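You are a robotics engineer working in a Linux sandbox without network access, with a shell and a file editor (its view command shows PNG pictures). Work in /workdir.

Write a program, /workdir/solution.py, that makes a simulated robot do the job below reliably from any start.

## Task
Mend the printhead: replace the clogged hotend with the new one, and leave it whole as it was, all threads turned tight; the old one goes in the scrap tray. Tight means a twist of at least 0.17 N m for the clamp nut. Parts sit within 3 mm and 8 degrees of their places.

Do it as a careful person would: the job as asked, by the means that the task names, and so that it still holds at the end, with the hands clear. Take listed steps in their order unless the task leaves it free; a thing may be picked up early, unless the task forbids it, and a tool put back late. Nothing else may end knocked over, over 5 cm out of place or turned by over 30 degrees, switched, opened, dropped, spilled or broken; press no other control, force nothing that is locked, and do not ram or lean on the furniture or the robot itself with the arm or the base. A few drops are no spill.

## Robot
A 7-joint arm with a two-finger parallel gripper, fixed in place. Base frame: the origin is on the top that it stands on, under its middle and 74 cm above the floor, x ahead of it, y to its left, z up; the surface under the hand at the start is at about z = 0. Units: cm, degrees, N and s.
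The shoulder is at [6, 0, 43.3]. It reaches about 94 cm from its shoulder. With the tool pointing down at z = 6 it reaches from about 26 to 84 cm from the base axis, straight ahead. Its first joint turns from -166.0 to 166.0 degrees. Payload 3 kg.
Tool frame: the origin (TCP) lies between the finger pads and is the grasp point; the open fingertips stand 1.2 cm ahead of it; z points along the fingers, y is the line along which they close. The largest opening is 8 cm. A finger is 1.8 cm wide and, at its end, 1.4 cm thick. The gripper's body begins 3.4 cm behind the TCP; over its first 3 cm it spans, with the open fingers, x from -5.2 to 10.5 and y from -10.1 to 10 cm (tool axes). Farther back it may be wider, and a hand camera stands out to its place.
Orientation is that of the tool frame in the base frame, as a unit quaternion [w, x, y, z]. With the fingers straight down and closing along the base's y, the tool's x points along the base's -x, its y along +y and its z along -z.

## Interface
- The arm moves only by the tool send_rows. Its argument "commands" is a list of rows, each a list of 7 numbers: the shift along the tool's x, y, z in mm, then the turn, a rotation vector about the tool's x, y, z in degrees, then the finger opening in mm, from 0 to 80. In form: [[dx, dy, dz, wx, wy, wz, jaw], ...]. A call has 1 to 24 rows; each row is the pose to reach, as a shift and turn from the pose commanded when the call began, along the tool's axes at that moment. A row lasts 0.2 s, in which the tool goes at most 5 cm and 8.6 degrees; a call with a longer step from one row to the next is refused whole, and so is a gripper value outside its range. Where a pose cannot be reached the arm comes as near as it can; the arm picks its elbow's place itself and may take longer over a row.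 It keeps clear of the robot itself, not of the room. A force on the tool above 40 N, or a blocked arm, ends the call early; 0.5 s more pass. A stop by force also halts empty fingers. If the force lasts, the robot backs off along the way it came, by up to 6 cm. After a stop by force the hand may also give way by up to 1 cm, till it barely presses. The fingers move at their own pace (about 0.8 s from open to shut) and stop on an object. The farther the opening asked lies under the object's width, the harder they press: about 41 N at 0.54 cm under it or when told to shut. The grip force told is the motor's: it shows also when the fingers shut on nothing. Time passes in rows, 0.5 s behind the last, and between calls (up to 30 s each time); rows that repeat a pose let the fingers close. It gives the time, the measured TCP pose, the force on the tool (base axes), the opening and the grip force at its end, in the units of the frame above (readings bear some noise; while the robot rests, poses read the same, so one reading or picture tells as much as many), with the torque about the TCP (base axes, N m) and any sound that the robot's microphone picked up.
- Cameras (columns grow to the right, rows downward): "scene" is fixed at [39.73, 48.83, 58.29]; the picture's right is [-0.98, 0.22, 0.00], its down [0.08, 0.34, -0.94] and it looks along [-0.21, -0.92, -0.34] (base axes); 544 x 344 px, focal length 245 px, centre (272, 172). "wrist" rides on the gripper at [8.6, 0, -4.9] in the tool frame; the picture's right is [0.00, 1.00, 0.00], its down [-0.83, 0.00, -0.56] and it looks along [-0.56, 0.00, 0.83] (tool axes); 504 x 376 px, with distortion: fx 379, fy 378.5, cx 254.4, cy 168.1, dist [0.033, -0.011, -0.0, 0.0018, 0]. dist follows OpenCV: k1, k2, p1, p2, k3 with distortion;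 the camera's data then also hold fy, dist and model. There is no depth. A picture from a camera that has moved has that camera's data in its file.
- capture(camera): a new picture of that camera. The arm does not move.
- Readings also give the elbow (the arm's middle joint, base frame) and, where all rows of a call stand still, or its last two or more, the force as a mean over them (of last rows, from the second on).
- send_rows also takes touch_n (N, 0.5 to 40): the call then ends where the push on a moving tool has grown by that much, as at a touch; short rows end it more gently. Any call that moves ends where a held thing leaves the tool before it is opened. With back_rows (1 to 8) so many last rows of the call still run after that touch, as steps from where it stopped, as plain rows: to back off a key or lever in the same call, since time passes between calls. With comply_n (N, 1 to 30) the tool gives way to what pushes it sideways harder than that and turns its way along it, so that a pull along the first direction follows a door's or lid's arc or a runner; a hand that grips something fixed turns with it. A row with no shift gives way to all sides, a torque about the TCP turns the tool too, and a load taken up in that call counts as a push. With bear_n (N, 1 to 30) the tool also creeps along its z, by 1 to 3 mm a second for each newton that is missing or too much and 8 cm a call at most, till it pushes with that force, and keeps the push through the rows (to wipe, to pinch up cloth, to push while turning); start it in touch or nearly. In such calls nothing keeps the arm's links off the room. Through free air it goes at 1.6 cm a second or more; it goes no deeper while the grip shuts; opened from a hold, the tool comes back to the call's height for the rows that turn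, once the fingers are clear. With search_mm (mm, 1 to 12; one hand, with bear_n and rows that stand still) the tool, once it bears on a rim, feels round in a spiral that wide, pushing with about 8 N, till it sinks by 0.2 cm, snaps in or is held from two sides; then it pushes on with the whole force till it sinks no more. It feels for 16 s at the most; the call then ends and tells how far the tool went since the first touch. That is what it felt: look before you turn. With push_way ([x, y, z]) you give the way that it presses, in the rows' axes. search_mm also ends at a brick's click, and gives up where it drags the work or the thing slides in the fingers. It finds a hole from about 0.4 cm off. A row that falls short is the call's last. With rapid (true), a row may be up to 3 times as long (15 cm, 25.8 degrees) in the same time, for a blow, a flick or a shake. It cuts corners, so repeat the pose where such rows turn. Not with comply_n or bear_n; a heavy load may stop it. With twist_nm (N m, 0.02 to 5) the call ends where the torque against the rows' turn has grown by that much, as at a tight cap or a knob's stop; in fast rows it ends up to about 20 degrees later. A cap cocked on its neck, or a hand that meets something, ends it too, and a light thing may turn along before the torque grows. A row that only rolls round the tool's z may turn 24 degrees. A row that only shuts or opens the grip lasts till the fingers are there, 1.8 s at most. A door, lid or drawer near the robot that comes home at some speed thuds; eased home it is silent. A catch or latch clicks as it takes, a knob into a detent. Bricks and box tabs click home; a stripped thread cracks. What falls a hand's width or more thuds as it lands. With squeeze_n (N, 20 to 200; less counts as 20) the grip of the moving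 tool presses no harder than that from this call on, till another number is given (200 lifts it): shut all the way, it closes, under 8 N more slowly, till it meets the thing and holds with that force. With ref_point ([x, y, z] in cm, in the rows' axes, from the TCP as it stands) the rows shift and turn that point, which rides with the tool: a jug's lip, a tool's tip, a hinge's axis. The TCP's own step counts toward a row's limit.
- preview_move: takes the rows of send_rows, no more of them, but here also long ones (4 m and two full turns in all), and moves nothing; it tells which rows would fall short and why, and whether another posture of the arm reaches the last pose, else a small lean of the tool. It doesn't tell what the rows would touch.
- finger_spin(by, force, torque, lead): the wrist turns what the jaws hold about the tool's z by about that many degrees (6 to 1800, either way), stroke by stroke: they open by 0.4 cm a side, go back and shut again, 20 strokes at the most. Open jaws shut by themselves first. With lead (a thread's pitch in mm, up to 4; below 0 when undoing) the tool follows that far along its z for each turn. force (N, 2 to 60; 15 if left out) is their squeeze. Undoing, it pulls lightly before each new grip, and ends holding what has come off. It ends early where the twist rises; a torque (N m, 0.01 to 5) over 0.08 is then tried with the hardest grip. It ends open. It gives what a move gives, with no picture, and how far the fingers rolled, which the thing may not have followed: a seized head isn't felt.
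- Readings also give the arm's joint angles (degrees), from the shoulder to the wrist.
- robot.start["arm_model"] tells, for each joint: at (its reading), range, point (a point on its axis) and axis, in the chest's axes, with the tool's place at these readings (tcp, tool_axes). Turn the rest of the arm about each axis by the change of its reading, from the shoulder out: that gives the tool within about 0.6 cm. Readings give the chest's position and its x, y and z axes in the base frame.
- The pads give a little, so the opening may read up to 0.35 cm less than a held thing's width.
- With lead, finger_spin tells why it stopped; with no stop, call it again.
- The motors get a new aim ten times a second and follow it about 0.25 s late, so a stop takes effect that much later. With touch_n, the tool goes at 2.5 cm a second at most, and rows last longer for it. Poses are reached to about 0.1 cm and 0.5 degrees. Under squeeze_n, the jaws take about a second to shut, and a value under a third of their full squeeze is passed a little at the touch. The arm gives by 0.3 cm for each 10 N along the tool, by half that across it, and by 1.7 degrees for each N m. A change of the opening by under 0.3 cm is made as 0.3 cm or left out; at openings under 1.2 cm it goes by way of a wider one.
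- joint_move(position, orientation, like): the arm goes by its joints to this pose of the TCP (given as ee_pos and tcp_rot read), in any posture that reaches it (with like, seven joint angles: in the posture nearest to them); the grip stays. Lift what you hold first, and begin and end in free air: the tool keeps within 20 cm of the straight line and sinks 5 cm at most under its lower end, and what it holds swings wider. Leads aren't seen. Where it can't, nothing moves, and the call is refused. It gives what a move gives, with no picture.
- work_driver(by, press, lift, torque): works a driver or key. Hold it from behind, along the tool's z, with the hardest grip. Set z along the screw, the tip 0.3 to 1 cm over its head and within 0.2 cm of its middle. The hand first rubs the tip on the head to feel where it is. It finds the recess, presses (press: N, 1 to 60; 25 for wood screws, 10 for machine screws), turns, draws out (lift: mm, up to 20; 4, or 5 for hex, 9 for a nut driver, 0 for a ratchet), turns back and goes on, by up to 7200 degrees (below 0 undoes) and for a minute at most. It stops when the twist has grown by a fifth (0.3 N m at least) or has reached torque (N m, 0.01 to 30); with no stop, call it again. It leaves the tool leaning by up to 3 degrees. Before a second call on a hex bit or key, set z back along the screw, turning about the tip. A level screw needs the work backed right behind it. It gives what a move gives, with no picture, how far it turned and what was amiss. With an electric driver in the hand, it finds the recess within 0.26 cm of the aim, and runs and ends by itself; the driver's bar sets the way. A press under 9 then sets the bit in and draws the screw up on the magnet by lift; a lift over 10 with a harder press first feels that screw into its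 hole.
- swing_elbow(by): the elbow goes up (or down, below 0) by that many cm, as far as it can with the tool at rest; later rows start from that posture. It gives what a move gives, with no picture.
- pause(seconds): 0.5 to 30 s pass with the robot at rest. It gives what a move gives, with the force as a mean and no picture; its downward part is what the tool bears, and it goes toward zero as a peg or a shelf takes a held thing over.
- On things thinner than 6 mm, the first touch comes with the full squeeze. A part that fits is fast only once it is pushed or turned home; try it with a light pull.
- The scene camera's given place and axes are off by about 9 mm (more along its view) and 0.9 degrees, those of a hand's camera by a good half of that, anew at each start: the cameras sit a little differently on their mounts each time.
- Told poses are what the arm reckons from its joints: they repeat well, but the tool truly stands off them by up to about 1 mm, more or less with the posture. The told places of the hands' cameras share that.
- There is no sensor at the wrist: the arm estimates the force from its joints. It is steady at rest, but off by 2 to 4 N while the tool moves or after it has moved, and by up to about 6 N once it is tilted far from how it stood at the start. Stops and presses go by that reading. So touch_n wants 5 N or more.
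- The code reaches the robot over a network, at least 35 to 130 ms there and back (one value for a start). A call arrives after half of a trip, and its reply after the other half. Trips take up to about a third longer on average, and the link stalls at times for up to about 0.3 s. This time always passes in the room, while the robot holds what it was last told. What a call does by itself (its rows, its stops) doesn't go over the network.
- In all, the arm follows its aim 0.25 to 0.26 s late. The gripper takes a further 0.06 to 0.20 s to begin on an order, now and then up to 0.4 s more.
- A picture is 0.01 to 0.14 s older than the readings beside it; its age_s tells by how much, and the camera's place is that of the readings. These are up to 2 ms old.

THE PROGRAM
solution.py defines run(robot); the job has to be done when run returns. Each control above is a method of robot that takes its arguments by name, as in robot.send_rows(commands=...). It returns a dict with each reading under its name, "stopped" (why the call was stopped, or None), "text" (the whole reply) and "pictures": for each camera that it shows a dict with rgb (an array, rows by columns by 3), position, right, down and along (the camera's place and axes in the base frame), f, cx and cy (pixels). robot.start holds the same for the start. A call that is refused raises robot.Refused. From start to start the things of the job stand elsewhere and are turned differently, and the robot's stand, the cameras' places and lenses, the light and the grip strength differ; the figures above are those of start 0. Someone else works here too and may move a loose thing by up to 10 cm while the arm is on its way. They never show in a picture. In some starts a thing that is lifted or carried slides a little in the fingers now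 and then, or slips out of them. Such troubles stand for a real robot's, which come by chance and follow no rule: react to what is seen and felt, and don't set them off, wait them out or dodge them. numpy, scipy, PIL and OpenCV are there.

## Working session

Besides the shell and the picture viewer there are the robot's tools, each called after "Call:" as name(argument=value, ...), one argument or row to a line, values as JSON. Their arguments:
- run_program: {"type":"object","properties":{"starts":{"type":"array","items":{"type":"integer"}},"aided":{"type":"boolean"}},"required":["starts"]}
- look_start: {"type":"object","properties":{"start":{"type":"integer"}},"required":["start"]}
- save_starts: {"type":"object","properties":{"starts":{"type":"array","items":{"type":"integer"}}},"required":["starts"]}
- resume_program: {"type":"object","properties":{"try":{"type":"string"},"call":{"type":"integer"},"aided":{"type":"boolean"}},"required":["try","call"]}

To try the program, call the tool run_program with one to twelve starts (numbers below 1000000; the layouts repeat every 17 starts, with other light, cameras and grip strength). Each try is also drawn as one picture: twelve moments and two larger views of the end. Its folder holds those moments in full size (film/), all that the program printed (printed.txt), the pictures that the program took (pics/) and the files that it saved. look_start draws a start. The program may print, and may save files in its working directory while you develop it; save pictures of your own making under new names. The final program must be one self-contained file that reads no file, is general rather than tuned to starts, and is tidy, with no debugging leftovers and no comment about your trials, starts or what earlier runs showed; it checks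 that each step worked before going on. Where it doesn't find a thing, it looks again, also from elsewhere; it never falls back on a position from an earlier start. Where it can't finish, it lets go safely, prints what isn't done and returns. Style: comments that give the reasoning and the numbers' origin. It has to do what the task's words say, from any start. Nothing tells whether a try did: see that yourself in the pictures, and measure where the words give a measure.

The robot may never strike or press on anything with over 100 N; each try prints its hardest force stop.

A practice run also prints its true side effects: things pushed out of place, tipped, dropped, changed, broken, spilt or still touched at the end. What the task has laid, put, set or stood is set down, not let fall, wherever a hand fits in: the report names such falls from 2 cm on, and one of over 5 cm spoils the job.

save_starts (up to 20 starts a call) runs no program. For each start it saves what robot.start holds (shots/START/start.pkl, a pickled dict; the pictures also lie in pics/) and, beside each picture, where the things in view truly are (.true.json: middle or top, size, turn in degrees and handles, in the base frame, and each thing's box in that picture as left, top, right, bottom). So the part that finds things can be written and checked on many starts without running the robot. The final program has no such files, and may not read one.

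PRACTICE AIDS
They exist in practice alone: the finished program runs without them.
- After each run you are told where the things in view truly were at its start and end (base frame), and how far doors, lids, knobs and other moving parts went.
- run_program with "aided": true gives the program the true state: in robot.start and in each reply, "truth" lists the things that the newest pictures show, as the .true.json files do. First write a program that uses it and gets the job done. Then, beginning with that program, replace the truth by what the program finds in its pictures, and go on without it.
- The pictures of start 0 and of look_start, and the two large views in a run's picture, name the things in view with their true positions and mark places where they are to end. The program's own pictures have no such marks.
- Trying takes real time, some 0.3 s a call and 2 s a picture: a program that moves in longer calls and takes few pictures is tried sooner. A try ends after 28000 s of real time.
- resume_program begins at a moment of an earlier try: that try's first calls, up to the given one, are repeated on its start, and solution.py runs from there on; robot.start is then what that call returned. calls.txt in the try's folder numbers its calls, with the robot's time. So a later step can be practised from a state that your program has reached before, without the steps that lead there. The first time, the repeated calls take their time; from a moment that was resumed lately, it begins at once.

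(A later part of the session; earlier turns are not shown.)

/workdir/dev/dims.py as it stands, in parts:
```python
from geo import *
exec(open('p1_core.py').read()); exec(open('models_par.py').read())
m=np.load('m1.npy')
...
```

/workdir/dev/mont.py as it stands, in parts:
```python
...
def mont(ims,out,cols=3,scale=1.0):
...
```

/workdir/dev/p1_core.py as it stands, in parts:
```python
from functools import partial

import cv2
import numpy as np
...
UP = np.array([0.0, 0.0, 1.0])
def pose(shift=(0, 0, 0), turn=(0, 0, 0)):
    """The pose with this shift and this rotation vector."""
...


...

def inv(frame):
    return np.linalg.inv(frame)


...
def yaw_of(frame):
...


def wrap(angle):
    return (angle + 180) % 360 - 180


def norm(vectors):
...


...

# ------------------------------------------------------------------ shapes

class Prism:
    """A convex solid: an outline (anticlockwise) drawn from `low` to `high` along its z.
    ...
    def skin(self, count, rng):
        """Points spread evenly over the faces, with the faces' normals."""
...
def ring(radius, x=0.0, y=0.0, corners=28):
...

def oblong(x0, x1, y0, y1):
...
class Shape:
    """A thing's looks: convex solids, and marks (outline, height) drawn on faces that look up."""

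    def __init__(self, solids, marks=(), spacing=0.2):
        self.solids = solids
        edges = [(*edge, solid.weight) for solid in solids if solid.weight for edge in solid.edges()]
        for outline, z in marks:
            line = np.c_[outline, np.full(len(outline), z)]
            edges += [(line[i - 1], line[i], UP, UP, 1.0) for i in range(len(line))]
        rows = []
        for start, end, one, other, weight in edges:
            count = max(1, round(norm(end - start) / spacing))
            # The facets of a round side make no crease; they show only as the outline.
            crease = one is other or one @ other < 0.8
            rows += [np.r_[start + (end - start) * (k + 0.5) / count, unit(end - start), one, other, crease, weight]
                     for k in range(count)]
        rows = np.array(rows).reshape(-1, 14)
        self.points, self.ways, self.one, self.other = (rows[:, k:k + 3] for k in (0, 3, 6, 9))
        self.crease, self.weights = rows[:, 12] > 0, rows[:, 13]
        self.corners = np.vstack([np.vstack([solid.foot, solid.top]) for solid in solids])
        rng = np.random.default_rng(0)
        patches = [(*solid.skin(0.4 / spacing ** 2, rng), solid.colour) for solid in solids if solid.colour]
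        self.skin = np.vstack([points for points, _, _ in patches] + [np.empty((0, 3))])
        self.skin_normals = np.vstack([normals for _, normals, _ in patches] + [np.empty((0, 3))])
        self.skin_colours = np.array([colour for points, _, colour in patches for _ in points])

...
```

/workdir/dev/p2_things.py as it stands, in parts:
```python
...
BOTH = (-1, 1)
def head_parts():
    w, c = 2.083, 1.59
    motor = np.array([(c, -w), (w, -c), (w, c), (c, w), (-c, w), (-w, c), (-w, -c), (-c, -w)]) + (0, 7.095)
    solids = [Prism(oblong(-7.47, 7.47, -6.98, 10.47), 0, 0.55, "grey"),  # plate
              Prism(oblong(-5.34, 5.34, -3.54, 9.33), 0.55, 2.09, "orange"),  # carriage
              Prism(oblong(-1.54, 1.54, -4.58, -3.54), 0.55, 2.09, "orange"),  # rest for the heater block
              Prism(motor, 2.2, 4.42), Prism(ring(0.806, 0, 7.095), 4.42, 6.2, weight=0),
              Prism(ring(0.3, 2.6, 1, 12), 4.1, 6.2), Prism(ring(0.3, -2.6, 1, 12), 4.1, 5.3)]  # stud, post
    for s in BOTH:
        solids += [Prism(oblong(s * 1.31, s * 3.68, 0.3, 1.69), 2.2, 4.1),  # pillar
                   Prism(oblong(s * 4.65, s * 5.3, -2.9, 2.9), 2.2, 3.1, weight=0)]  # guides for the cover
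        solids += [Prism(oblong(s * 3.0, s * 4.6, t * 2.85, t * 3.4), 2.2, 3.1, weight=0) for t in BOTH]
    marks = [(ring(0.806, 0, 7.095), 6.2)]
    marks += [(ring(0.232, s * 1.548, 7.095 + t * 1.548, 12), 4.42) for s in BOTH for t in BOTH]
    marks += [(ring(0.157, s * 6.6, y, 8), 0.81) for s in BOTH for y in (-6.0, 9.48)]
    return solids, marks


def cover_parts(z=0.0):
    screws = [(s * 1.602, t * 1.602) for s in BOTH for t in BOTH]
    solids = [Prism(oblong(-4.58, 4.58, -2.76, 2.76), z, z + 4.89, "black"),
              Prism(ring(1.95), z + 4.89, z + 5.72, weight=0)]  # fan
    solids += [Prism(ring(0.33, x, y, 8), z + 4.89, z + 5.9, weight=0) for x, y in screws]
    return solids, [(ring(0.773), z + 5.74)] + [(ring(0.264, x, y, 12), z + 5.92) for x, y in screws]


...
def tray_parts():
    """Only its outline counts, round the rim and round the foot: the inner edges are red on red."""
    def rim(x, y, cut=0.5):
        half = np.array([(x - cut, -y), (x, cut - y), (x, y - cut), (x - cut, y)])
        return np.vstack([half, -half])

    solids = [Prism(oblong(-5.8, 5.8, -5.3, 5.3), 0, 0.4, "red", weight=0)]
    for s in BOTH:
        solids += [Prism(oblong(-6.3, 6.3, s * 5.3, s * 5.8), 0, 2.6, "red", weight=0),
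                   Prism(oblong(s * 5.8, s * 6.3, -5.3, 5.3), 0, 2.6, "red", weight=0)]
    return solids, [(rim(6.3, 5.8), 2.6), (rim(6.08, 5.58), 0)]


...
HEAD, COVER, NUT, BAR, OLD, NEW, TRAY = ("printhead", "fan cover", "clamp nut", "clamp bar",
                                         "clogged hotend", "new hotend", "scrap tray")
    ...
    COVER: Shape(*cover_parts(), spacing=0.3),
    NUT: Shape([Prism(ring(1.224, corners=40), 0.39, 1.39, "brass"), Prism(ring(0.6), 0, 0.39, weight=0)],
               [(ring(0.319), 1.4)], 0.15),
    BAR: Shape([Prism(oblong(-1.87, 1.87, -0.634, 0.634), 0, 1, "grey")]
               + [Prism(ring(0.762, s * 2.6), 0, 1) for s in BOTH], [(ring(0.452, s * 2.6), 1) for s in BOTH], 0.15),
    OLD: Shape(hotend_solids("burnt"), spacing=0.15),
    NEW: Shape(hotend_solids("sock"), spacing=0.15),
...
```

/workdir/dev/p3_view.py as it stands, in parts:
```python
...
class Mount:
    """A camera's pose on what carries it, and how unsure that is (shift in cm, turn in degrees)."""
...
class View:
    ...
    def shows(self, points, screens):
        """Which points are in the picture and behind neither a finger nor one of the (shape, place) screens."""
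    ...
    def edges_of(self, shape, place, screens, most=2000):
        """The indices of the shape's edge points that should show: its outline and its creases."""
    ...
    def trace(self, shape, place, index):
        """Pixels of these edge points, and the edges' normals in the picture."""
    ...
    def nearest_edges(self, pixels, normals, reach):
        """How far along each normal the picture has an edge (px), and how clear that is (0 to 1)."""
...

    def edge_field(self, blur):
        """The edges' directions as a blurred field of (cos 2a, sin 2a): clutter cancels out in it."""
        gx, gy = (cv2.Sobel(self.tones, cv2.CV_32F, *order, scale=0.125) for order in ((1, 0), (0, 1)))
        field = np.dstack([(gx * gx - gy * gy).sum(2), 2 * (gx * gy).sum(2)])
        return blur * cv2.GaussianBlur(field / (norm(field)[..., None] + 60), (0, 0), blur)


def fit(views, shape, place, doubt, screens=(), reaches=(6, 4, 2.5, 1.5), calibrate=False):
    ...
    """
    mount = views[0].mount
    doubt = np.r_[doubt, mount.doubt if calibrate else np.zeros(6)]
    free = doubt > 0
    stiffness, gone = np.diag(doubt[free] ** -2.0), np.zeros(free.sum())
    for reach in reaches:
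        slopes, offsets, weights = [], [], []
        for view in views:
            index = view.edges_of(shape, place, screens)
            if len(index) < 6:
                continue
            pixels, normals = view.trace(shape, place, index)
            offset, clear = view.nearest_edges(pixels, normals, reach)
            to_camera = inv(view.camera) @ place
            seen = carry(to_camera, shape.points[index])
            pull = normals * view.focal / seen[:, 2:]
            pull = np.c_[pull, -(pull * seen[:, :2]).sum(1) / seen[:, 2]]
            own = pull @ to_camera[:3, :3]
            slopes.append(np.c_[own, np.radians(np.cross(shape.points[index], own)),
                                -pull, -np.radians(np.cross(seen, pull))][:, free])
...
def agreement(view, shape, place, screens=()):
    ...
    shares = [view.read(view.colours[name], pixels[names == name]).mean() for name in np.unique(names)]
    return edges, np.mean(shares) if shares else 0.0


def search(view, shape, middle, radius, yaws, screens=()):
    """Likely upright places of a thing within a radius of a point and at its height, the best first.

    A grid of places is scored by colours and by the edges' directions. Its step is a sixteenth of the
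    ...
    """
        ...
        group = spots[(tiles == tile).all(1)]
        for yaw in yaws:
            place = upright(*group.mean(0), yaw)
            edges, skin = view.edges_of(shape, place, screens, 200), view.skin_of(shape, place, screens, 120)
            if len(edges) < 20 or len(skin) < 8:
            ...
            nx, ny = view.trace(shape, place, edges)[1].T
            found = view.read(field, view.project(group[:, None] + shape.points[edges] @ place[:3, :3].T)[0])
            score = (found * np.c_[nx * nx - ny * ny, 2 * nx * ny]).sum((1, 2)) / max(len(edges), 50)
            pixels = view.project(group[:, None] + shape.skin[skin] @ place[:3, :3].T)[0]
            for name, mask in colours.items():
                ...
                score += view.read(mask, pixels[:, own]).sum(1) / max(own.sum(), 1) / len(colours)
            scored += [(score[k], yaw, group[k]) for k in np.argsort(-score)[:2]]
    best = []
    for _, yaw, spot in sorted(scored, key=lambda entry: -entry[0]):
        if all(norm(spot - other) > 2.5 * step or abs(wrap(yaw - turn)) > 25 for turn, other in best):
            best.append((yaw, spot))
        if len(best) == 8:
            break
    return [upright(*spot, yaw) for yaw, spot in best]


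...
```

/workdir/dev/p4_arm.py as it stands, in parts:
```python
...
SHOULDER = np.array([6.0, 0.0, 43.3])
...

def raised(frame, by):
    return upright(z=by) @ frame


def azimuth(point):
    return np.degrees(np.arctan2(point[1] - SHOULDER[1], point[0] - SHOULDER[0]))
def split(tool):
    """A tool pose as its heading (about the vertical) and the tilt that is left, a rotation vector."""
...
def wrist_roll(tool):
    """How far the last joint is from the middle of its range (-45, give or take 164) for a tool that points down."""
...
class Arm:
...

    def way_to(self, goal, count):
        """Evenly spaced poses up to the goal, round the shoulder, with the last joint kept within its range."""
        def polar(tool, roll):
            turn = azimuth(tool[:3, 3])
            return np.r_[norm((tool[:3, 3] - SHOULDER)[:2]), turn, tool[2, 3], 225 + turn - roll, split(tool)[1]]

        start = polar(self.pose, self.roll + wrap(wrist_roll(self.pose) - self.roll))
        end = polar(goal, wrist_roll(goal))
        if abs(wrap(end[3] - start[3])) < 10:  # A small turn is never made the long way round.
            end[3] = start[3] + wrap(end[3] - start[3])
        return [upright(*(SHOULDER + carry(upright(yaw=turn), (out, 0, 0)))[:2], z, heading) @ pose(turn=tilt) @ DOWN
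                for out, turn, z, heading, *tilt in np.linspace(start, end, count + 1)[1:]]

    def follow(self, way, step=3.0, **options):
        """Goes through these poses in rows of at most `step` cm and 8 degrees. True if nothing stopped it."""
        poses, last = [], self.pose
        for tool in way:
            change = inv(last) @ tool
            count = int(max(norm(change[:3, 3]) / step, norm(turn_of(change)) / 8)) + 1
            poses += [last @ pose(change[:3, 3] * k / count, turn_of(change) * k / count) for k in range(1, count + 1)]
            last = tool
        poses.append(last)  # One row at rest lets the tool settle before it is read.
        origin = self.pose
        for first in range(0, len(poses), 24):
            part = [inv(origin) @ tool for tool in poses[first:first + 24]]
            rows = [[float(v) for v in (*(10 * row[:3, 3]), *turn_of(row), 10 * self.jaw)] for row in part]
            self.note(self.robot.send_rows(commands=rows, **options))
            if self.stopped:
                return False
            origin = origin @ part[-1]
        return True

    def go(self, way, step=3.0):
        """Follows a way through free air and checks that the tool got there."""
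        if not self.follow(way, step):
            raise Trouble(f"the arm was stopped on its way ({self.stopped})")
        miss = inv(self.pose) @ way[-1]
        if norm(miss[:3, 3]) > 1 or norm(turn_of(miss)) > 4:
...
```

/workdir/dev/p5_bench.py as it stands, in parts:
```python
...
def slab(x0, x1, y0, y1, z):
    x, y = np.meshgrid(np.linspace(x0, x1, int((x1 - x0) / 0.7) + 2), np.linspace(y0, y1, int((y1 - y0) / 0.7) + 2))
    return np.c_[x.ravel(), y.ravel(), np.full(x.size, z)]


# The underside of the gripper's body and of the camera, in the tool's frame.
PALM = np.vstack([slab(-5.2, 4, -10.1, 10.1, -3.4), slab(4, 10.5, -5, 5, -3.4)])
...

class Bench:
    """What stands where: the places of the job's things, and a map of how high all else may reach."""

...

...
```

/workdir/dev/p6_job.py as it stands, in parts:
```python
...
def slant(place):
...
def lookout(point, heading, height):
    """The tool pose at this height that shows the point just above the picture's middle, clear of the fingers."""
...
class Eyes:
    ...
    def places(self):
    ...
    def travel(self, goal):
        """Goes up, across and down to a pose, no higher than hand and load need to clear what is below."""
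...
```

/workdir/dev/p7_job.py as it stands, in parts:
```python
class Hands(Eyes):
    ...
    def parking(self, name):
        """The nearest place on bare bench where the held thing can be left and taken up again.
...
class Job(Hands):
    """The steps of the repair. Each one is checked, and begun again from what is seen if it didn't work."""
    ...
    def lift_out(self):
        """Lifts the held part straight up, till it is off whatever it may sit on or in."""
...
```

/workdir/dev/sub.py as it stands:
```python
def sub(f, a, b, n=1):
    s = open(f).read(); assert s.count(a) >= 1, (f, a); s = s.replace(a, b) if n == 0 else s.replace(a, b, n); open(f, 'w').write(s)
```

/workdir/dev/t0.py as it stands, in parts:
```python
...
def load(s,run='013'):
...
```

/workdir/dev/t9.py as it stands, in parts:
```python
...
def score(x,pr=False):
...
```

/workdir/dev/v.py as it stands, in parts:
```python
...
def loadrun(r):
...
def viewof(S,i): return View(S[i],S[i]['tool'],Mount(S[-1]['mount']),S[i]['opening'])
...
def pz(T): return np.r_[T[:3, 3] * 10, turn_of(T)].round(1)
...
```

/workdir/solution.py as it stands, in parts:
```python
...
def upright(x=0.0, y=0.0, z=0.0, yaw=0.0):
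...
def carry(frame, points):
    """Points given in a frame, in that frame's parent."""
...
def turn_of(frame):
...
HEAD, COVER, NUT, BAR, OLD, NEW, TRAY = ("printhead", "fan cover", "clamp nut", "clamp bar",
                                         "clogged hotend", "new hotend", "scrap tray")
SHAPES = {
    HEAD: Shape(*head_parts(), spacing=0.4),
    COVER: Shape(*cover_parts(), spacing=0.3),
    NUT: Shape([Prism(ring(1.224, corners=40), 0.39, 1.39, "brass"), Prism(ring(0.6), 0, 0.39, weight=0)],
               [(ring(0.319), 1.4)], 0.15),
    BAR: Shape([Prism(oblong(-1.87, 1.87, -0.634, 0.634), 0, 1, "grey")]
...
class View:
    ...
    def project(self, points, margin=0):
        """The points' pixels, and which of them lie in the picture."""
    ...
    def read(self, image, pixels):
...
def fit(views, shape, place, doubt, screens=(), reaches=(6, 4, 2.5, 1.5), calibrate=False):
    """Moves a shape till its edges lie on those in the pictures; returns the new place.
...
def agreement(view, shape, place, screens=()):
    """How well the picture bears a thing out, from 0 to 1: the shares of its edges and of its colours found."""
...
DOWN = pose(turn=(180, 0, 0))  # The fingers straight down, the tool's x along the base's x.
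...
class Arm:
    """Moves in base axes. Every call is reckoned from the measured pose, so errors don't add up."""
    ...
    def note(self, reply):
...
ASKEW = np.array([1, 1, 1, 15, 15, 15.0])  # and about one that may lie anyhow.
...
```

View /workdir/pics/m.png

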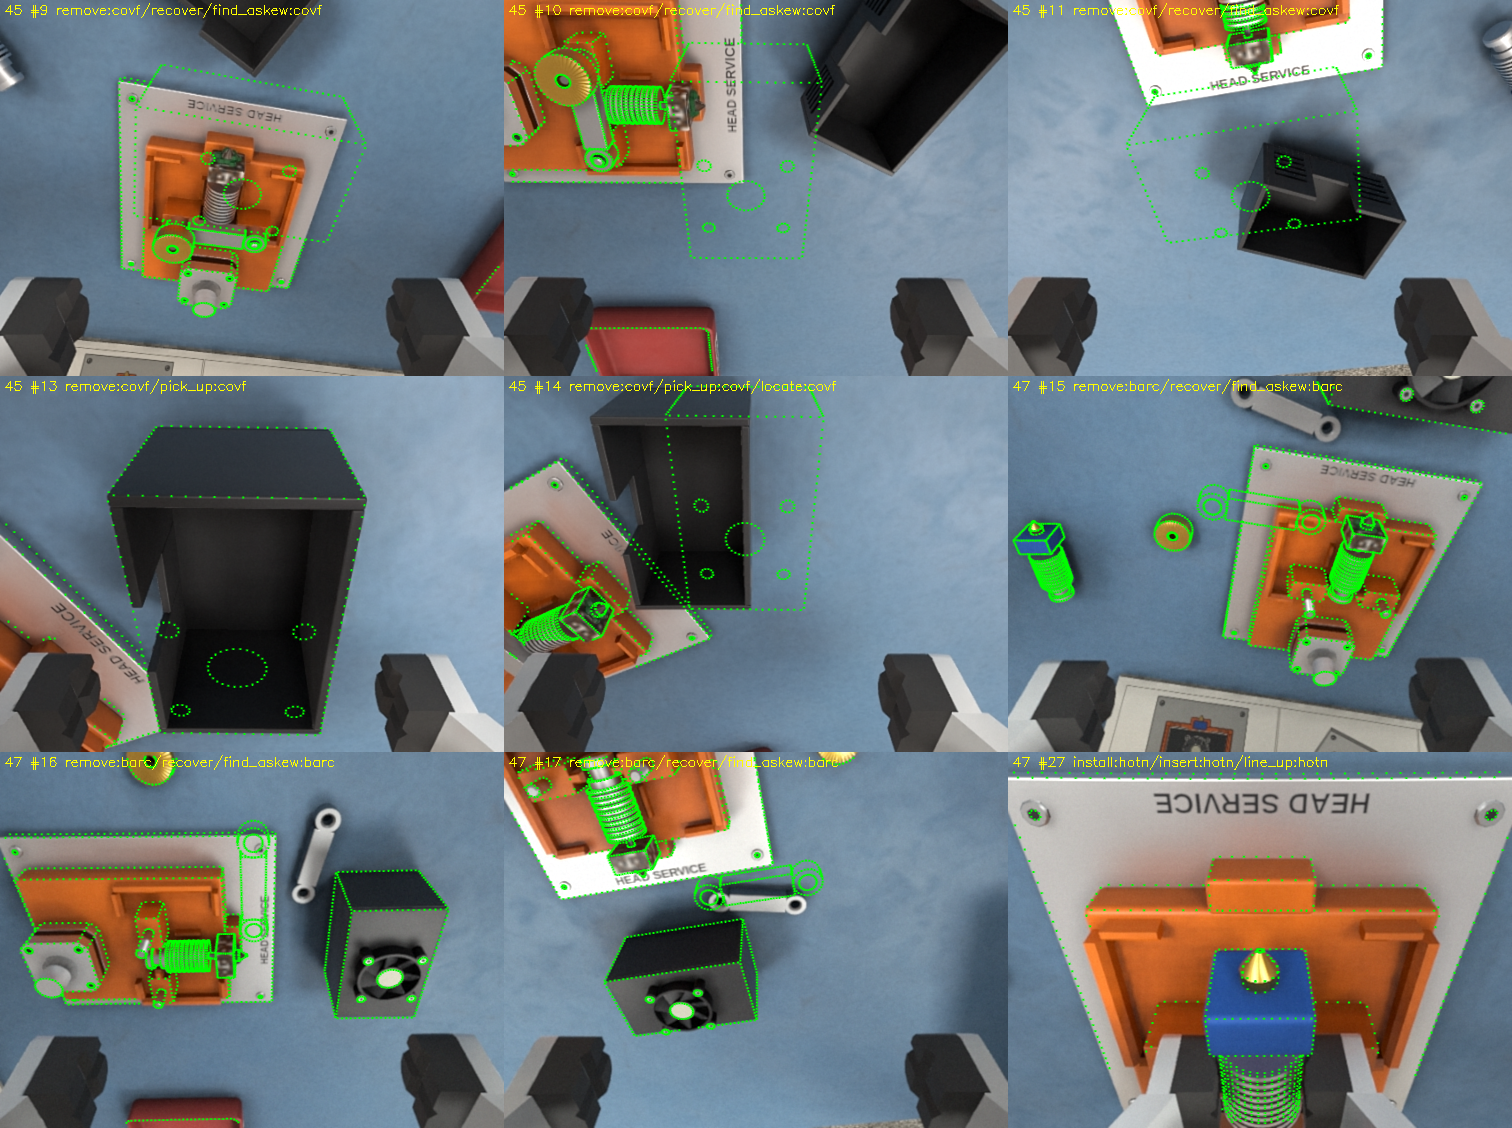

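```bash
cd /workdir/dev; cat > t10.py <<'EOF'
from v import *
for r in ('017_start52','017_start51'):
    S=loadrun(r)
    for i,p in list(enumerate(S))[-4:]: print(r,i,p['name'],p['call'],p['tool'][:3,3],split(p['tool']),wrist_roll(p['tool']))
EOF
python3 t10.py; sed -n 50,62p ../runs/017_start52/calls.txt; python3 - <<'EOF'
import pickle
s=pickle.load(open('/workdir/shots/0/start.pkl','rb')); print(s['arm_model']); print(s.keys())
EOF
```

```text
017_start52 11 remove:nutc 40 [23.08 47.27  7.73] (np.float64(54.51374355749863), array([-0.06, -0.87, -0.  ])) -119.37997772043138
017_start52 12 remove:nutc/park/locate:nutc 48 [11.93 37.68 14.  ] (np.float64(269.83791869503705), array([ 0.  , -0.32, -0.  ])) 36.21834817199101
017_start52 13 remove:barc/seated:barc 50 [23.13 51.84 14.08] (np.float64(269.67583803859173), array([-0.  ,  0.16,  0.  ])) 27.03855019261613
017_start52 14 remove:barc 55 [23.09 50.41  5.61] (np.float64(-89.83791869503706), array([-0.  , -0.32,  0.  ])) 26.11023019996037
017_start51 15 remove:barc/park/locate:barc 63 [ 34.69 -36.01  13.98] (np.float64(180.0), array([-0.  , -0.34,  0.  ])) -6.4548570041509095
017_start51 16 remove:hotc/seated:hotc 65 [ 55.03 -31.49  14.06] (np.float64(89.83791869503705), array([-0.  ,  0.16,  0.  ])) 102.45107708022545
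017_start51 17 remove:hotc 70 [ 54.99 -30.79   4.13] (np.float64(90.16208130496294), array([0.24, 0.08, 0.  ])) 102.68873741575868
017_start51 18 remove:hotc/scrap 74 [ 82.18 -32.96   7.27] (np.float64(-69.08397318176996), array([  0.2 , -28.25,   0.  ])) -89.31220695472041
50 320.1 s capture
51 322.8 s send_rows
52 323.7 s send_rows
53 325.9 s send_rows
54 327.1 s send_rows
55 327.1 s capture
56 330.6 s send_rows
57 333.9 s send_rows
58 335.8 s send_rows
59 336.9 s send_rows
60 337.9 s send_rows
61 338.9 s send_rows
62 341.4 s send_rows
{'at': [-70.38, -12.09, -0.34, 146.71, -0.13, 45.4, -70.68], 'range': [[-164.0, 164.0], [-99.0, 99.0], [-164.0, 164.0], [6.0, 174.0], [-164.0, 164.0], [-33.0, 179.0], [-209.0, 119.0]], 'point': [[6.0, 0.0, 0.0], [6.0, 0.0, 0.0], [3.78, 6.23, 30.9], [6.44, -1.38, 32.63], [17.41, -32.64, 11.53], [17.41, -32.64, 11.53], [20.32, -40.94, 0.82]], 'axis': [[0.0, 0.0, 1.0], [0.9419, 0.3358, 0.0], [-0.0703, 0.1972, 0.9778], [0.9439, 0.3304, 0.0012], [0.2359, -0.6714, -0.7025], [0.9433, 0.3319, -0.0004], [-0.0005, 0.0002, -1.0]], 'slides': [False, False, False, False, False, False, False], 'tcp': [20.32, -40.94, -9.18], 'tool_axes': [[-1.0, -0.001, 0.0005], [-0.001, 1.0, 0.0002], [-0.0005, 0.0002, -1.0]]}
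dict_keys(['stopped', 'text', 't', 'ee_pos', 'tcp_rot', 'contact_force', 'moment', 'opening', 'finger_force', 'joint angles', 'elbow', 'chest position', 'chest axes', 'pictures', 'arm_model'])
```

View /workdir/runs/017_start52/film.png

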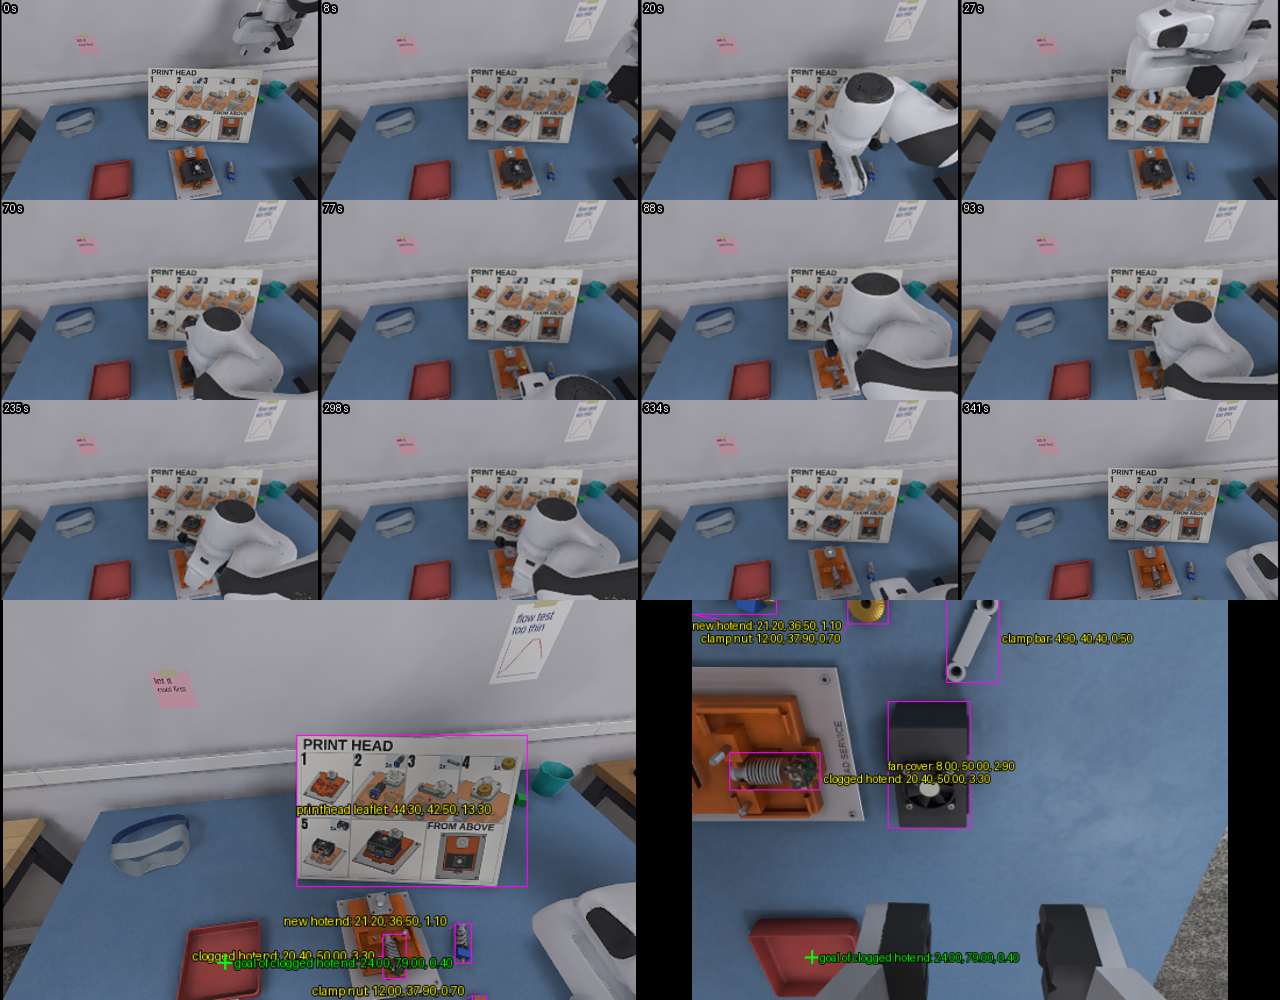

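```bash
cd /workdir/dev; cat > sim.py <<'EOF'
from v import *
class FakeArm(Arm):
    def __init__(s,T,opening): s.pose=T; s.opening=opening; s.jaw=0; s.roll=wrist_roll(T); s.width=None; s.ways=[]; s.stopped=''; s.heard=''
    def follow(s,way,step=3,**k): s.ways.append(way); s.pose=way[-1]; s.roll=wrist_roll(s.pose); return True
def jobat(r,i):
    S=loadrun(r); p=S[i]; j=Job.__new__(Job); j.arm=FakeArm(p['tool'],p['opening']); j.mount=Mount(p['mount'])
    j.bench=Bench(p['places'][HEAD]); j.bench.places=dict(p['places']); j.bench.corner=S[7]['places'][HEAD][:2,3]-55
    j.bench.others=pickle.load(open(f'/workdir/runs/{r}/others.pkl','rb')); j.held,j.in_hand=p['held'],p['in_hand']; j.first_hold=j.in_hand
    return j,S
def show(way):
    for T in way: h,t=split(T); print(T[:3,3],round(wrap(h)),t.round(0),round(wrist_roll(T)))
EOF
python3 - <<'EOF'
from sim import *
j,S=jobat('017_start52',14); j.lift_out(); pl=j.parking(BAR); print(pl[:3,3],pz(inv(j.places[HEAD])@pl)); j.travel(raised(pl@inv(j.in_hand),2)); show(j.arm.ways[-1])
j,S=jobat('017_start51',18); j.held=None; T=raised(j.arm.pose,-3.6)@pose((0,0,-4)); j.arm.pose=T
j.places[OLD]=raised(j.places[OLD],-3.6); head=j.places[HEAD]
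for turn in (-80,0,80): j.travel(lookout(j.places[OLD][:3,3]*(1,1,0)+3*UP,yaw_of(head)+turn,18)); print(turn); show(j.arm.ways[-1][::3]+j.arm.ways[-1][-1:])
EOF
sed -n 74,82p ../runs/017_start51/calls.txt
```

```text
[ 2.03 37.99  0.  ] [ 120. -200.    0.    0.    0.   -0.]
[23.09 50.41  8.41] -90 [-0. -0.  0.] 26
[21.23 49.92  8.41] -90 [-0. -0.  0.] 28
[19.42 49.36  8.41] -90 [-0. -0.  0.] 30
[17.66 48.74  7.36] -90 [-0. -0. -0.] 31
[15.95 48.05  7.01] -90 [-0. -0. -0.] 33
[14.29 47.31  7.81] -90 [-0. -0. -0.] 35
[12.68 46.52  8.11] -90 [-0. -0. -0.] 37
[11.14 45.67  8.11] -90 [-0. -0.  0.] 39
[ 9.65 44.77  8.11] -90 [-0. -0.  0.] 40
[ 8.22 43.82  8.11] -90 [-0. -0.  0.] 42
[ 6.86 42.83  7.11] -90 [-0. -0. -0.] 44
[ 5.55 41.8   7.1 ] -90 [-0. -0. -0.] 46
[ 4.31 40.72  7.1 ] -90 [-0. -0. -0.] 48
[ 3.14 39.62  5.1 ] -90 [-0. -0. -0.] 49
[ 2.03 38.48  3.51] -90 [-0. -0. -0.] 51
[ 2.03 38.48  3.51] -90 [-0. -0. -0.] 51
-80
[ 81.49 -31.2    7.19] -69 [  0. -28.   0.] -88
[ 79.67 -30.7    8.99] -101 [  0. -24.  -0.] -57
[ 77.85 -30.2   10.8 ] -133 [  0. -19.  -0.] -25
[ 76.04 -29.68  12.6 ] -165 [  0. -14.  -0.] 7
[ 74.23 -29.16  14.4 ] 164 [ 0. -9. -0.] 38
[ 72.43 -28.62  16.2 ] 132 [ 0. -5.  0.] 70
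[ 70.62 -28.08  18.  ] 100 [-0.  0.  0.] 101
[ 70.62 -28.08  18.  ] 100 [-0. -0.  0.] 101
0
[ 70.62 -28.08  18.  ] 100 [-0. -0.  0.] 101
[ 70.36 -28.73  18.  ] 140 [-0. -0.  0.] 61
[ 70.09 -29.39  18.  ] -180 [-0.  0. -0.] 20
[ 70.09 -29.39  18.  ] -180 [-0.  0. -0.] 20
80
[ 70.09 -29.39  18.  ] -180 [-0.  0. -0.] 20
[ 69.94 -29.73  18.  ] -136 [-0. -0.  0.] -24
[ 69.82 -30.01  18.  ] -100 [-0. -0.  0.] -60
[ 69.82 -30.01  18.  ] -100 [-0. -0.  0.] -60
74 336.1 s capture
75 337.5 s send_rows
76 339.5 s send_rows
77 340.5 s send_rows
78 342.1 s send_rows
79 345.1 s send_rows
80 348.5 s send_rows
81 349.5 s send_rows
82 351.5 s send_rows
```

```bash
cd /workdir/dev; cp ../solution.py keep_solution.py; python3 - <<'EOF'
from sim import *
j,S=jobat('017_start52',14); j.lift_out(); pl=j.parking(BAR); j.travel(raised(pl@inv(j.in_hand),2))
W=[T.round(5).tolist() for T in j.arm.ways[-1]]
src=''.join(open(f).read() for f in sorted(glob.glob('p[1-4]_*.py')))
open('../solution.py','w').write(src+f'''
def run(robot):
    arm=Arm(robot); arm.jaw=0; print(robot.start['joint angles'],robot.start['elbow'])
    way=[np.array(T) for T in {W}]
    rows=[[float(v) for v in (*(10*r[:3,3]),*turn_of(r),0)] for r in (inv(arm.pose)@T for T in way)]
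    o=robot.preview_move(commands=rows); print({{k:v for k,v in o.items() if k!='pictures'}})
    o=robot.send_rows(commands=rows); print(o['text'])
    arm.note(o)
    for x,y in ((6,34),(0,40),(-6,38),(10,32)):
      for h in (-90,0,180):
        r=inv(arm.pose)@upright(x,y,3.5,h)@DOWN
        print(x,y,h,robot.preview_move(commands=[[float(v) for v in (*(10*r[:3,3]),*turn_of(r),0)]])['text'][:300])
''')
EOF
```

```text
(no output)
```

Call:
resume_program(
  try="017_start52",
  call=56,
)

```text
start 52: the program ran to its end; ended at 335 s after 14 calls; force stops 0; side effects: head bar is still touched; picture: runs/018_start52/film.png
truly, at the start (base frame, cm): new hotend middle [21.2, 36.5, 1.1], turned -114.0 degrees; fan cover middle [22.0, 50.0, 5.1], turned -90.0 degrees; clogged hotend middle [20.4, 50.0, 3.3], turned -90.0 degrees; scrap tray top [24.0, 79.0, 0.4], turned -90.0 degrees; printhead leaflet middle [44.3, 42.5, 13.3], turned -100.0 degrees; test cube middle [56.0, 10.0, 1.3], turned -70.0 degrees; test cube middle [53.0, 4.0, 1.3], turned -25.0 degrees; printed pot middle [57.0, -6.0, 3.5], turned -90.0 degrees
truly, at the end (base frame, cm): new hotend middle [21.2, 36.5, 1.1], turned -114.0 degrees; clamp bar middle [5.3, 41.3, 6.0], turned -90.0 degrees; clamp nut middle [12.0, 37.9, 0.7], turned -77.0 degrees; fan cover middle [8.0, 50.0, 2.9], turned -90.0 degrees; clogged hotend middle [20.4, 50.0, 3.3], turned -90.0 degrees; scrap tray top [24.0, 79.0, 0.4], turned -90.0 degrees; printhead leaflet middle [44.3, 42.5, 13.3], turned -100.0 degrees; scrap tray middle [24.0, 79.0, 1.3], turned -90.0 degrees

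contact_force: [1.3, -1.8, -1.3]
moment: [0.25, 0.15, 0.08]
opening: 1.22
finger_force: 38.1
joint angles: [-61.8, -34.7, 163.7, 141.1, 59.4, 10.8, -44.4]
elbow: [-3.49, 22.69, 64.8]
out of reach, approached as far as the arm can: row 13 (row 13: the arm would meet the robot's body; short by 1.4 cm and 0.0 degrees)
joints allow a turn about the tool's z of: [0.0, -160.0]
chest position: [0.0, -0.01, 43.31]
chest axes: [[1.0, 0.0, 0.0], [0.0, 1.0, 0.0], [0.0, 0.0, 1.0]]
6 34 -90 would fall short: row 1 (row 1: the arm would meet the robot's body; short by 8.4 cm and 0.0 degrees; another posture of the arm reaches the last pose)
6 34 0 would fall short: row 1 (row 1: the arm would meet the robot's body; short by 8.3 cm and 87.0 degrees; another posture of the arm reaches the last pose)
6 34 180 would fall short: row 1 (row 1: the arm would meet the robot's body; short by 8.3 cm and 87.0 degrees; another posture of the arm reaches the last pose)
0 40 -90 would fall short: row 1 (row 1: the arm would meet the robot's body; short by 6.7 cm and 0.0 degrees; another posture of the arm reaches the last pose)
0 40 0 would fall short: row 1 (row 1: the arm would meet the robot's body; short by 6.5 cm and 88.0 degrees; another posture of the arm reaches the last pose)
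0 40 180 would fall short: row 1 (row 1: the arm would meet the robot's body; short by 6.6 cm and 89.0 degrees; another posture of the arm reaches the last pose)
-6 38 -90 would fall short: row 1 (row 1: the arm would meet the robot's body; short by 12.4 cm and 0.0 degrees; another posture of the arm reaches the last pose)
-6 38 0 would fall short: row 1 (row 1: the arm would meet the robot's body; short by 12.4 cm and 89.0 degrees; another posture of the arm reaches the last pose)
-6 38 180 would fall short: row 1 (row 1: the arm would meet the robot's body; short by 12.4 cm and 90.0 degrees; another posture of the arm reaches the last pose)
10 32 -90 would fall short: row 1 (row 1: the arm would meet the robot's body; short by 10.8 cm and 0.0 degrees; no clear posture reaches the last pose from here; it does with the tool turned by [-11.0, -11.0, 0.0] degrees about the base axes)
10 32 0 would fall short: row 1 (row 1: the arm would meet the robot's body; short by 10.7 cm and 85.0 degrees; another posture of the arm reaches the last pose)
10 32 180 would fall short: row 1 (row 1: the arm would meet the robot's body; short by 10.6 cm and 84.0 degrees; another posture of the arm reaches the last pose)
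```

```bash
cd /workdir/dev; cp keep_solution.py ../solution.py; cat > t11.py <<'EOF'
from v import *
S=loadrun('017_start45'); pl=S[12]['places']; scr=[(SHAPES[k],T) for k,T in pl.items() if k!=COVER]
V=[viewof(S,i) for i in (9,10,11,12,13)]
T=pl[COVER]@pose((0,0,4.89),(180,0,0)); T=fit(V,SHAPES[COVER],T,ASKEW,scr); print(pz(T),[np.round(agreement(v,SHAPES[COVER],T,scr),2) for v in V])
def rect(v,S,i,org,ex,ey,w,h,sc=50):
    X,Y=np.meshgrid(np.arange(w*sc)/sc,np.arange(h*sc)/sc); P=np.array(org)+X[...,None]*np.array(ex)+Y[...,None]*np.array(ey)
    px=v.project(carry(T,P))[0].astype(np.float32); im=cv2.remap(S[i]['rgb'],px,None,cv2.INTER_CUBIC); im=(255*(im/255.)**.5).astype(np.uint8)
    for k in range(int(w)+1): cv2.line(im,(k*sc,0),(k*sc,8),(255,255,0),1)
    for k in range(int(h)+1): cv2.line(im,(0,k*sc),(8,k*sc),(255,255,0),1)
    return im
ims=[]
for s in (1,-1): ims+= [rect(V[2],S,11,(-5,s*2.76,-1),(1,0,0),(0,0,1),10,7)]
ims+=[rect(V[3],S,12,(-5,-3.5,0),(1,0,0),(0,1,0),10,7),rect(V[4],S,13,(-5,-3.5,0),(1,0,0),(0,1,0),10,7)]
S2=loadrun('017_start47'); T=S2[17]['places'][COVER]
ims+=[rect(viewof(S2,16),S2,16,(-5,2.76,-1),(1,0,0),(0,0,1),10,7),rect(viewof(S2,17),S2,17,(-5,2.76,-1),(1,0,0),(0,0,1),10,7)]
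mont(ims,'/workdir/pics/m.png',2)
EOF
python3 t11.py
```

```text
[ 254.6 -349.6   58.  -106.9 -144.8    0. ] [array([0.61, 0.96]), array([0.79, 0.98]), array([0.75, 0.99]), array([0.86, 0.99]), array([0.8 , 0.96])]
```

View /workdir/pics/m.png

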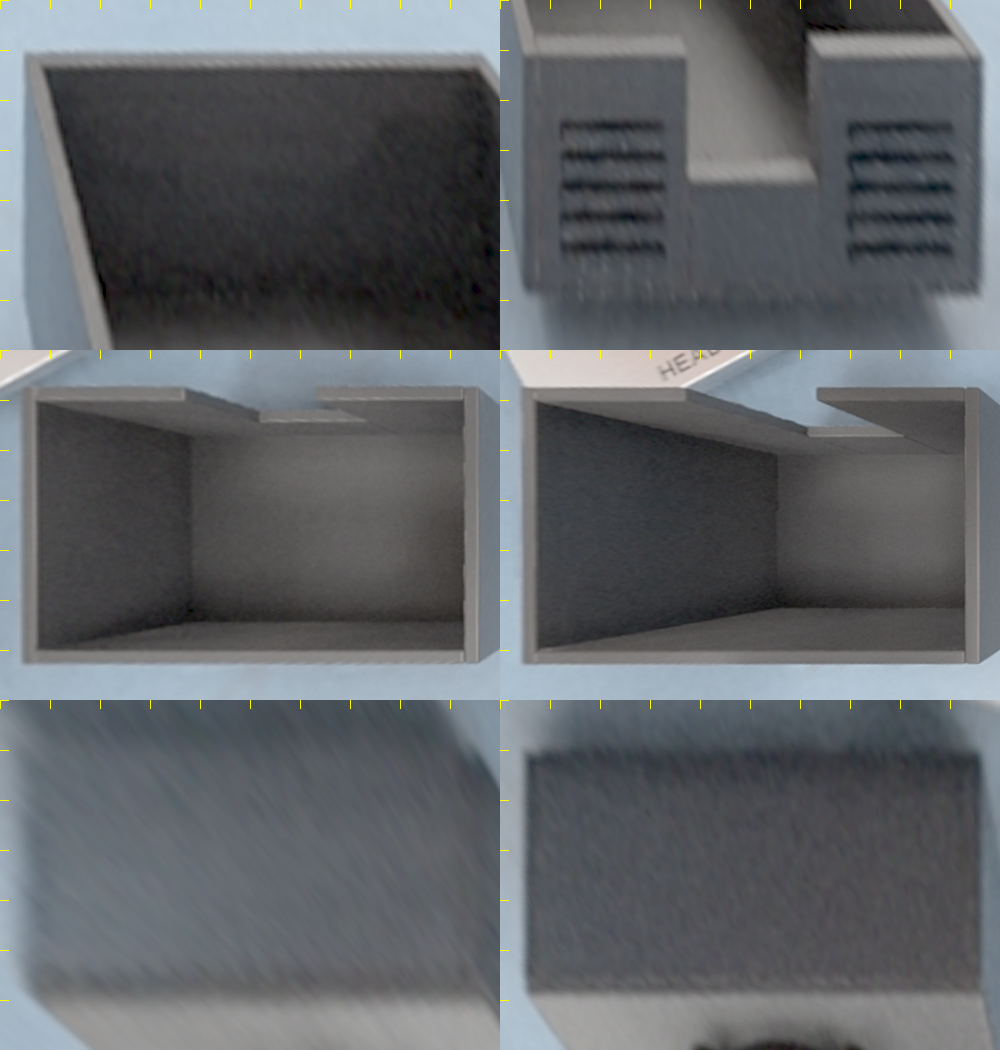

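```bash
cd /workdir/dev; cp p[1-7]_*.py dbg.py old/
python3 - <<'EOF'
from sub import sub
# ---- shapes: marks on any face
f='p1_core.py'
sub(f,'''    """A thing's looks: convex solids, and marks (outline, height) drawn on faces that look up."""''',
      '''    """A thing's looks: convex solids, and marks (outline, frame) drawn on the face that the frame's z stands on."""''')
sub(f,'''        for outline, z in marks:
            line = np.c_[outline, np.full(len(outline), z)]
            edges += [(line[i - 1], line[i], UP, UP, 1.0) for i in range(len(line))]
''','''        for outline, frame in marks:
            line, face = carry(frame, np.c_[outline, np.zeros(len(outline))]), frame[:3, 2]
            edges += [(line[i - 1], line[i], face, face, 1.0) for i in range(len(line))]
''')
sub(f,'''def wrap(angle):''','''def slant(frame):
    return np.degrees(np.arccos(np.clip(frame[2, 2], -1, 1)))


def wrap(angle):''')
sub(f,'''def inv(frame):''','''def raised(frame, by):
    return upright(z=by) @ frame


def inv(frame):''')
sub('p4_arm.py','''def raised(frame, by):
    return upright(z=by) @ frame


''','')
f='p2_things.py'
sub(f,'''    marks = [(ring(0.806, 0, 7.095), 6.2)]
    marks += [(ring(0.232, s * 1.548, 7.095 + t * 1.548, 12), 4.42) for s in BOTH for t in BOTH]
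    marks += [(ring(0.157, s * 6.6, y, 8), 0.81) for s in BOTH for y in (-6.0, 9.48)]
''','''    marks = [(ring(0.806), upright(0, 7.095, 6.2))]
    marks += [(ring(0.232, corners=12), upright(s * 1.548, 7.095 + t * 1.548, 4.42)) for s in BOTH for t in BOTH]
    marks += [(ring(0.157, corners=8), upright(s * 6.6, y, 0.81)) for s in BOTH for y in (-6.0, 9.48)]
''')
sub(f,'''    return solids, [(ring(0.773), z + 5.74)] + [(ring(0.264, x, y, 12), z + 5.92) for x, y in screws]
''','''    marks = [(ring(0.773), upright(z=z + 5.74))] + [(ring(0.264, corners=12), upright(*at, z + 5.92)) for at in screws]
    # The open underside, and the notch and vents in the wall on the nozzle's side, tell how it lies after a fall.
    front = pose((0, -2.76, z), (90, 0, 0))
    marks += [(oblong(-4.32, 4.32, -2.5, 2.5), pose((0, 0, z), (180, 0, 0))), (oblong(-1.3, 1.3, 0, 2.6), front)]
    marks += [(oblong(s * 1.95, s * 4.05, 1.38 + 0.61 * k, 1.63 + 0.61 * k), front) for s in BOTH for k in (0, 2, 4)]
    return solids, marks
''')
sub(f,"[(rim(6.3, 5.8), 2.6), (rim(6.08, 5.58), 0)]","[(rim(6.3, 5.8), upright(z=2.6)), (rim(6.08, 5.58), upright())]")
sub(f,'''Prism(ring(0.6), 0, 0.39, weight=0)],
               [(ring(0.319), 1.4)], 0.15),''','''Prism(ring(0.6), 0, 0.39)],
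               [(ring(0.319), upright(z=1.4)), (ring(0.319), pose(turn=(180, 0, 0)))], 0.15),''')
sub(f,'''               + [Prism(ring(0.762, s * 2.6), 0, 1) for s in BOTH], [(ring(0.452, s * 2.6), 1) for s in BOTH], 0.15),''',
'''               + [Prism(ring(0.762, s * 2.6), 0, 1) for s in BOTH],
               [(ring(0.452, s * 2.6), face) for s in BOTH for face in (upright(z=1), pose(turn=(180, 0, 0)))], 0.15),''')
# ---- view
f='p3_view.py'
sub(f,'''    def edge_field(self''','''    def support(self, shape, place, screens):
        """For each edge point that should show, how well it does (0 to 1); and the points' weights."""
        index = self.edges_of(shape, place, screens)
        if len(index) < 15:
            return np.zeros(1), np.ones(1)
        offset, clear = self.nearest_edges(*self.trace(shape, place, index), 3)
        return np.minimum(2 * clear, 1) * np.exp(-0.5 * (offset / 1.2) ** 2), shape.weights[index]

    def edge_field(self''')
sub(f,'''    index = view.edges_of(shape, place, screens)
    if len(index) < 15:
        return 0.0, 0.0
    offset, clear = view.nearest_edges(*view.trace(shape, place, index), 3)
    edges = np.average(np.minimum(2 * clear, 1) * np.exp(-0.5 * (offset / 1.2) ** 2), weights=shape.weights[index])
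    index = view.skin_of''','''    support, weights = view.support(shape, place, screens)
    index = view.skin_of''')
sub(f,'''    return edges, np.mean(shares) if shares else 0.0
''','''    return np.average(support, weights=weights), np.mean(shares) if shares else 0.0


def evidence(views, shape, place, screens):
    """The edge points found, less those missed. Unlike a share, this grows with each further feature that shows."""
    return sum((support - 0.4) @ weights for support, weights in (view.support(shape, place, screens) for view in views))
''')
sub(f,'''def search(view, shape, middle, radius, yaws, screens=()):
    """Likely upright places of a thing within a radius of a point and at its height, the best first.
''','''def search(view, shape, middle, radius, yaws, screens=(), stances=(np.eye(4),)):
    """Likely places of a thing that rests within a radius of a point and at its height, the best first.
''')
sub(f,'''        for yaw in yaws:
            place = upright(*group.mean(0), yaw)
''','''        for yaw, stance in product(yaws, stances):
            turned = upright(yaw=yaw) @ stance
            place = pose(group.mean(0)) @ turned
''')
sub(f,'group[:, None] + shape.points[edges] @ place[:3, :3].T','group[:, None] + carry(turned, shape.points[edges])')
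sub(f,'group[:, None] + shape.skin[skin] @ place[:3, :3].T','group[:, None] + carry(turned, shape.skin[skin])')
sub(f,'''            scored += [(score[k], yaw, group[k]) for k in np.argsort(-score)[:2]]
    best = []
    for _, yaw, spot in sorted(scored, key=lambda entry: -entry[0]):
        if all(norm(spot - other) > 2.5 * step or abs(wrap(yaw - turn)) > 25 for turn, other in best):
            best.append((yaw, spot))
        if len(best) == 8:
            break
    return [upright(*spot, yaw) for yaw, spot in best]
''','''            scored += [(-score[k], pose(group[k]) @ turned) for k in np.argsort(-score)[:2]]
    best = []
    for place in ranked(scored):
        if all(norm((place - other)[:3, 3]) > 2.5 * step or norm(turn_of(inv(other) @ place)) > 25 for other in best):
            best.append(place)
        if len(best) == 8:
            break
    return best
''')
sub('p1_core.py','from functools import partial\n','from functools import partial\nfrom itertools import product\n')
sub('p1_core.py','''# ------------------------------------------------------------------ shapes''','''def ranked(choices):
    """The things of these (cost, thing) pairs, the cheapest first."""
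    return [thing for _, thing in sorted(choices, key=lambda choice: choice[0])]


# ------------------------------------------------------------------ shapes''')
# ---- arm
f='p4_arm.py'
s=open(f).read(); a=s.index('    def way_to('); b=s.index('    def follow(')
s=s[:a]+'''    def way_to(self, goal, count):
        """Evenly spaced poses up to the goal, round the shoulder, with the last joint kept within its range."""
        def polar(tool, roll):
            turn, (heading, tilt) = azimuth(tool[:3, 3]), split(tool)
            tilt = carry(upright(yaw=heading - turn), tilt)  # As the arm sees it: an outward lean stays outward.
            return np.r_[norm((tool[:3, 3] - SHOULDER)[:2]), turn, tool[2, 3], 225 - roll, tilt]

        start = polar(self.pose, self.roll + wrap(wrist_roll(self.pose) - self.roll))
        end = polar(goal, wrist_roll(goal))
        if abs(wrap(end[3] - start[3])) < 10:  # A small turn is never made the long way round.
            end[3] = start[3] + wrap(end[3] - start[3])
        return [upright(*SHOULDER[:2], 0, turn) @ pose((out, 0, z), tilt) @ upright(yaw=spin) @ DOWN
                for out, turn, z, spin, *tilt in np.linspace(start, end, count + 1)[1:]]

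    def rows(self, origin, way):
        return [[float(v) for v in (*(10 * row[:3, 3]), *turn_of(row), 10 * self.jaw)] for row in inv(origin) @ way]

    def can_reach(self, tool):
        """Asks the robot whether it could come down to this pose from above."""
        way = [*self.way_to(raised(tool, 10), 10), tool]
        return "fall short" not in self.robot.preview_move(commands=self.rows(self.pose, way))["text"]

    def swing(self, goal):
        """Goes by the joints, high in the air, into the plain posture: the first joint faces the tool.

        Left to itself the arm may twist its upper arm instead, and then meets its own body later on.
        """
        count = int(abs(azimuth(goal[:3, 3]) - azimuth(self.pose[:3, 3])) / 35) + 1  # Keeps the arc near its chord.
        for tool in self.way_to(goal, count):
            like = [float(azimuth(tool[:3, 3])), 10, 0, 125, 0, 45, float(wrist_roll(tool) - 45)]
            try:
                self.note(self.robot.joint_move(position=tool[:3, 3].tolist(), like=like, orientation=np.roll(
                    Rotation.from_matrix(tool[:3, :3]).as_quat(), 1).tolist()))
            except self.robot.Refused:
                self.go(self.way_to(tool, 12))

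'''+s[b:]
s=s.replace('''            part = [inv(origin) @ tool for tool in poses[first:first + 24]]
            rows = [[float(v) for v in (*(10 * row[:3, 3]), *turn_of(row), 10 * self.jaw)] for row in part]
            self.note(self.robot.send_rows(commands=rows, **options))
            if self.stopped:
                return False
            origin = origin @ part[-1]
''','''            part = poses[first:first + 24]
            self.note(self.robot.send_rows(commands=self.rows(origin, part), **options))
            if self.stopped:
                return False
            origin = part[-1]
''')
open(f,'w').write(s)
# ---- bench
f='p5_bench.py'
s=open(f).read(); a=s.index('# The underside of the gripper'); b=s.index('class Bench')
s=s[:a]+'''# In the tool's frame: the underside of the gripper's body and of the camera, their backs, and the wrist behind them.
BODY = np.vstack([slab(-5.2, 4, -10.1, 10.1, -3.4), slab(4, 10.5, -5, 5, -3.4),
                  slab(-5.5, -5, -10, 10, -8), slab(10.5, 11, -5, 5, -8),
                  *(np.c_[ring(7), np.full(28, z)] for z in range(-12, -29, -4))])


def fingertips(opening):
    gap = opening / 2
    return np.vstack([slab(-0.9, 0.9, s * gap, s * (gap + 1.4), 1.2) for s in BOTH])


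'''+s[b:]
s=s.replace("np.linspace(x0, x1, int((x1 - x0) / 0.7) + 2), np.linspace(y0, y1, int((y1 - y0) / 0.7) + 2)","*(np.linspace(a, b, int(abs(b - a) / 0.7) + 2) for a, b in ((x0, x1), (y0, y1)))")
open(f,'w').write(s)
EOF
```

```text
(no output)
```

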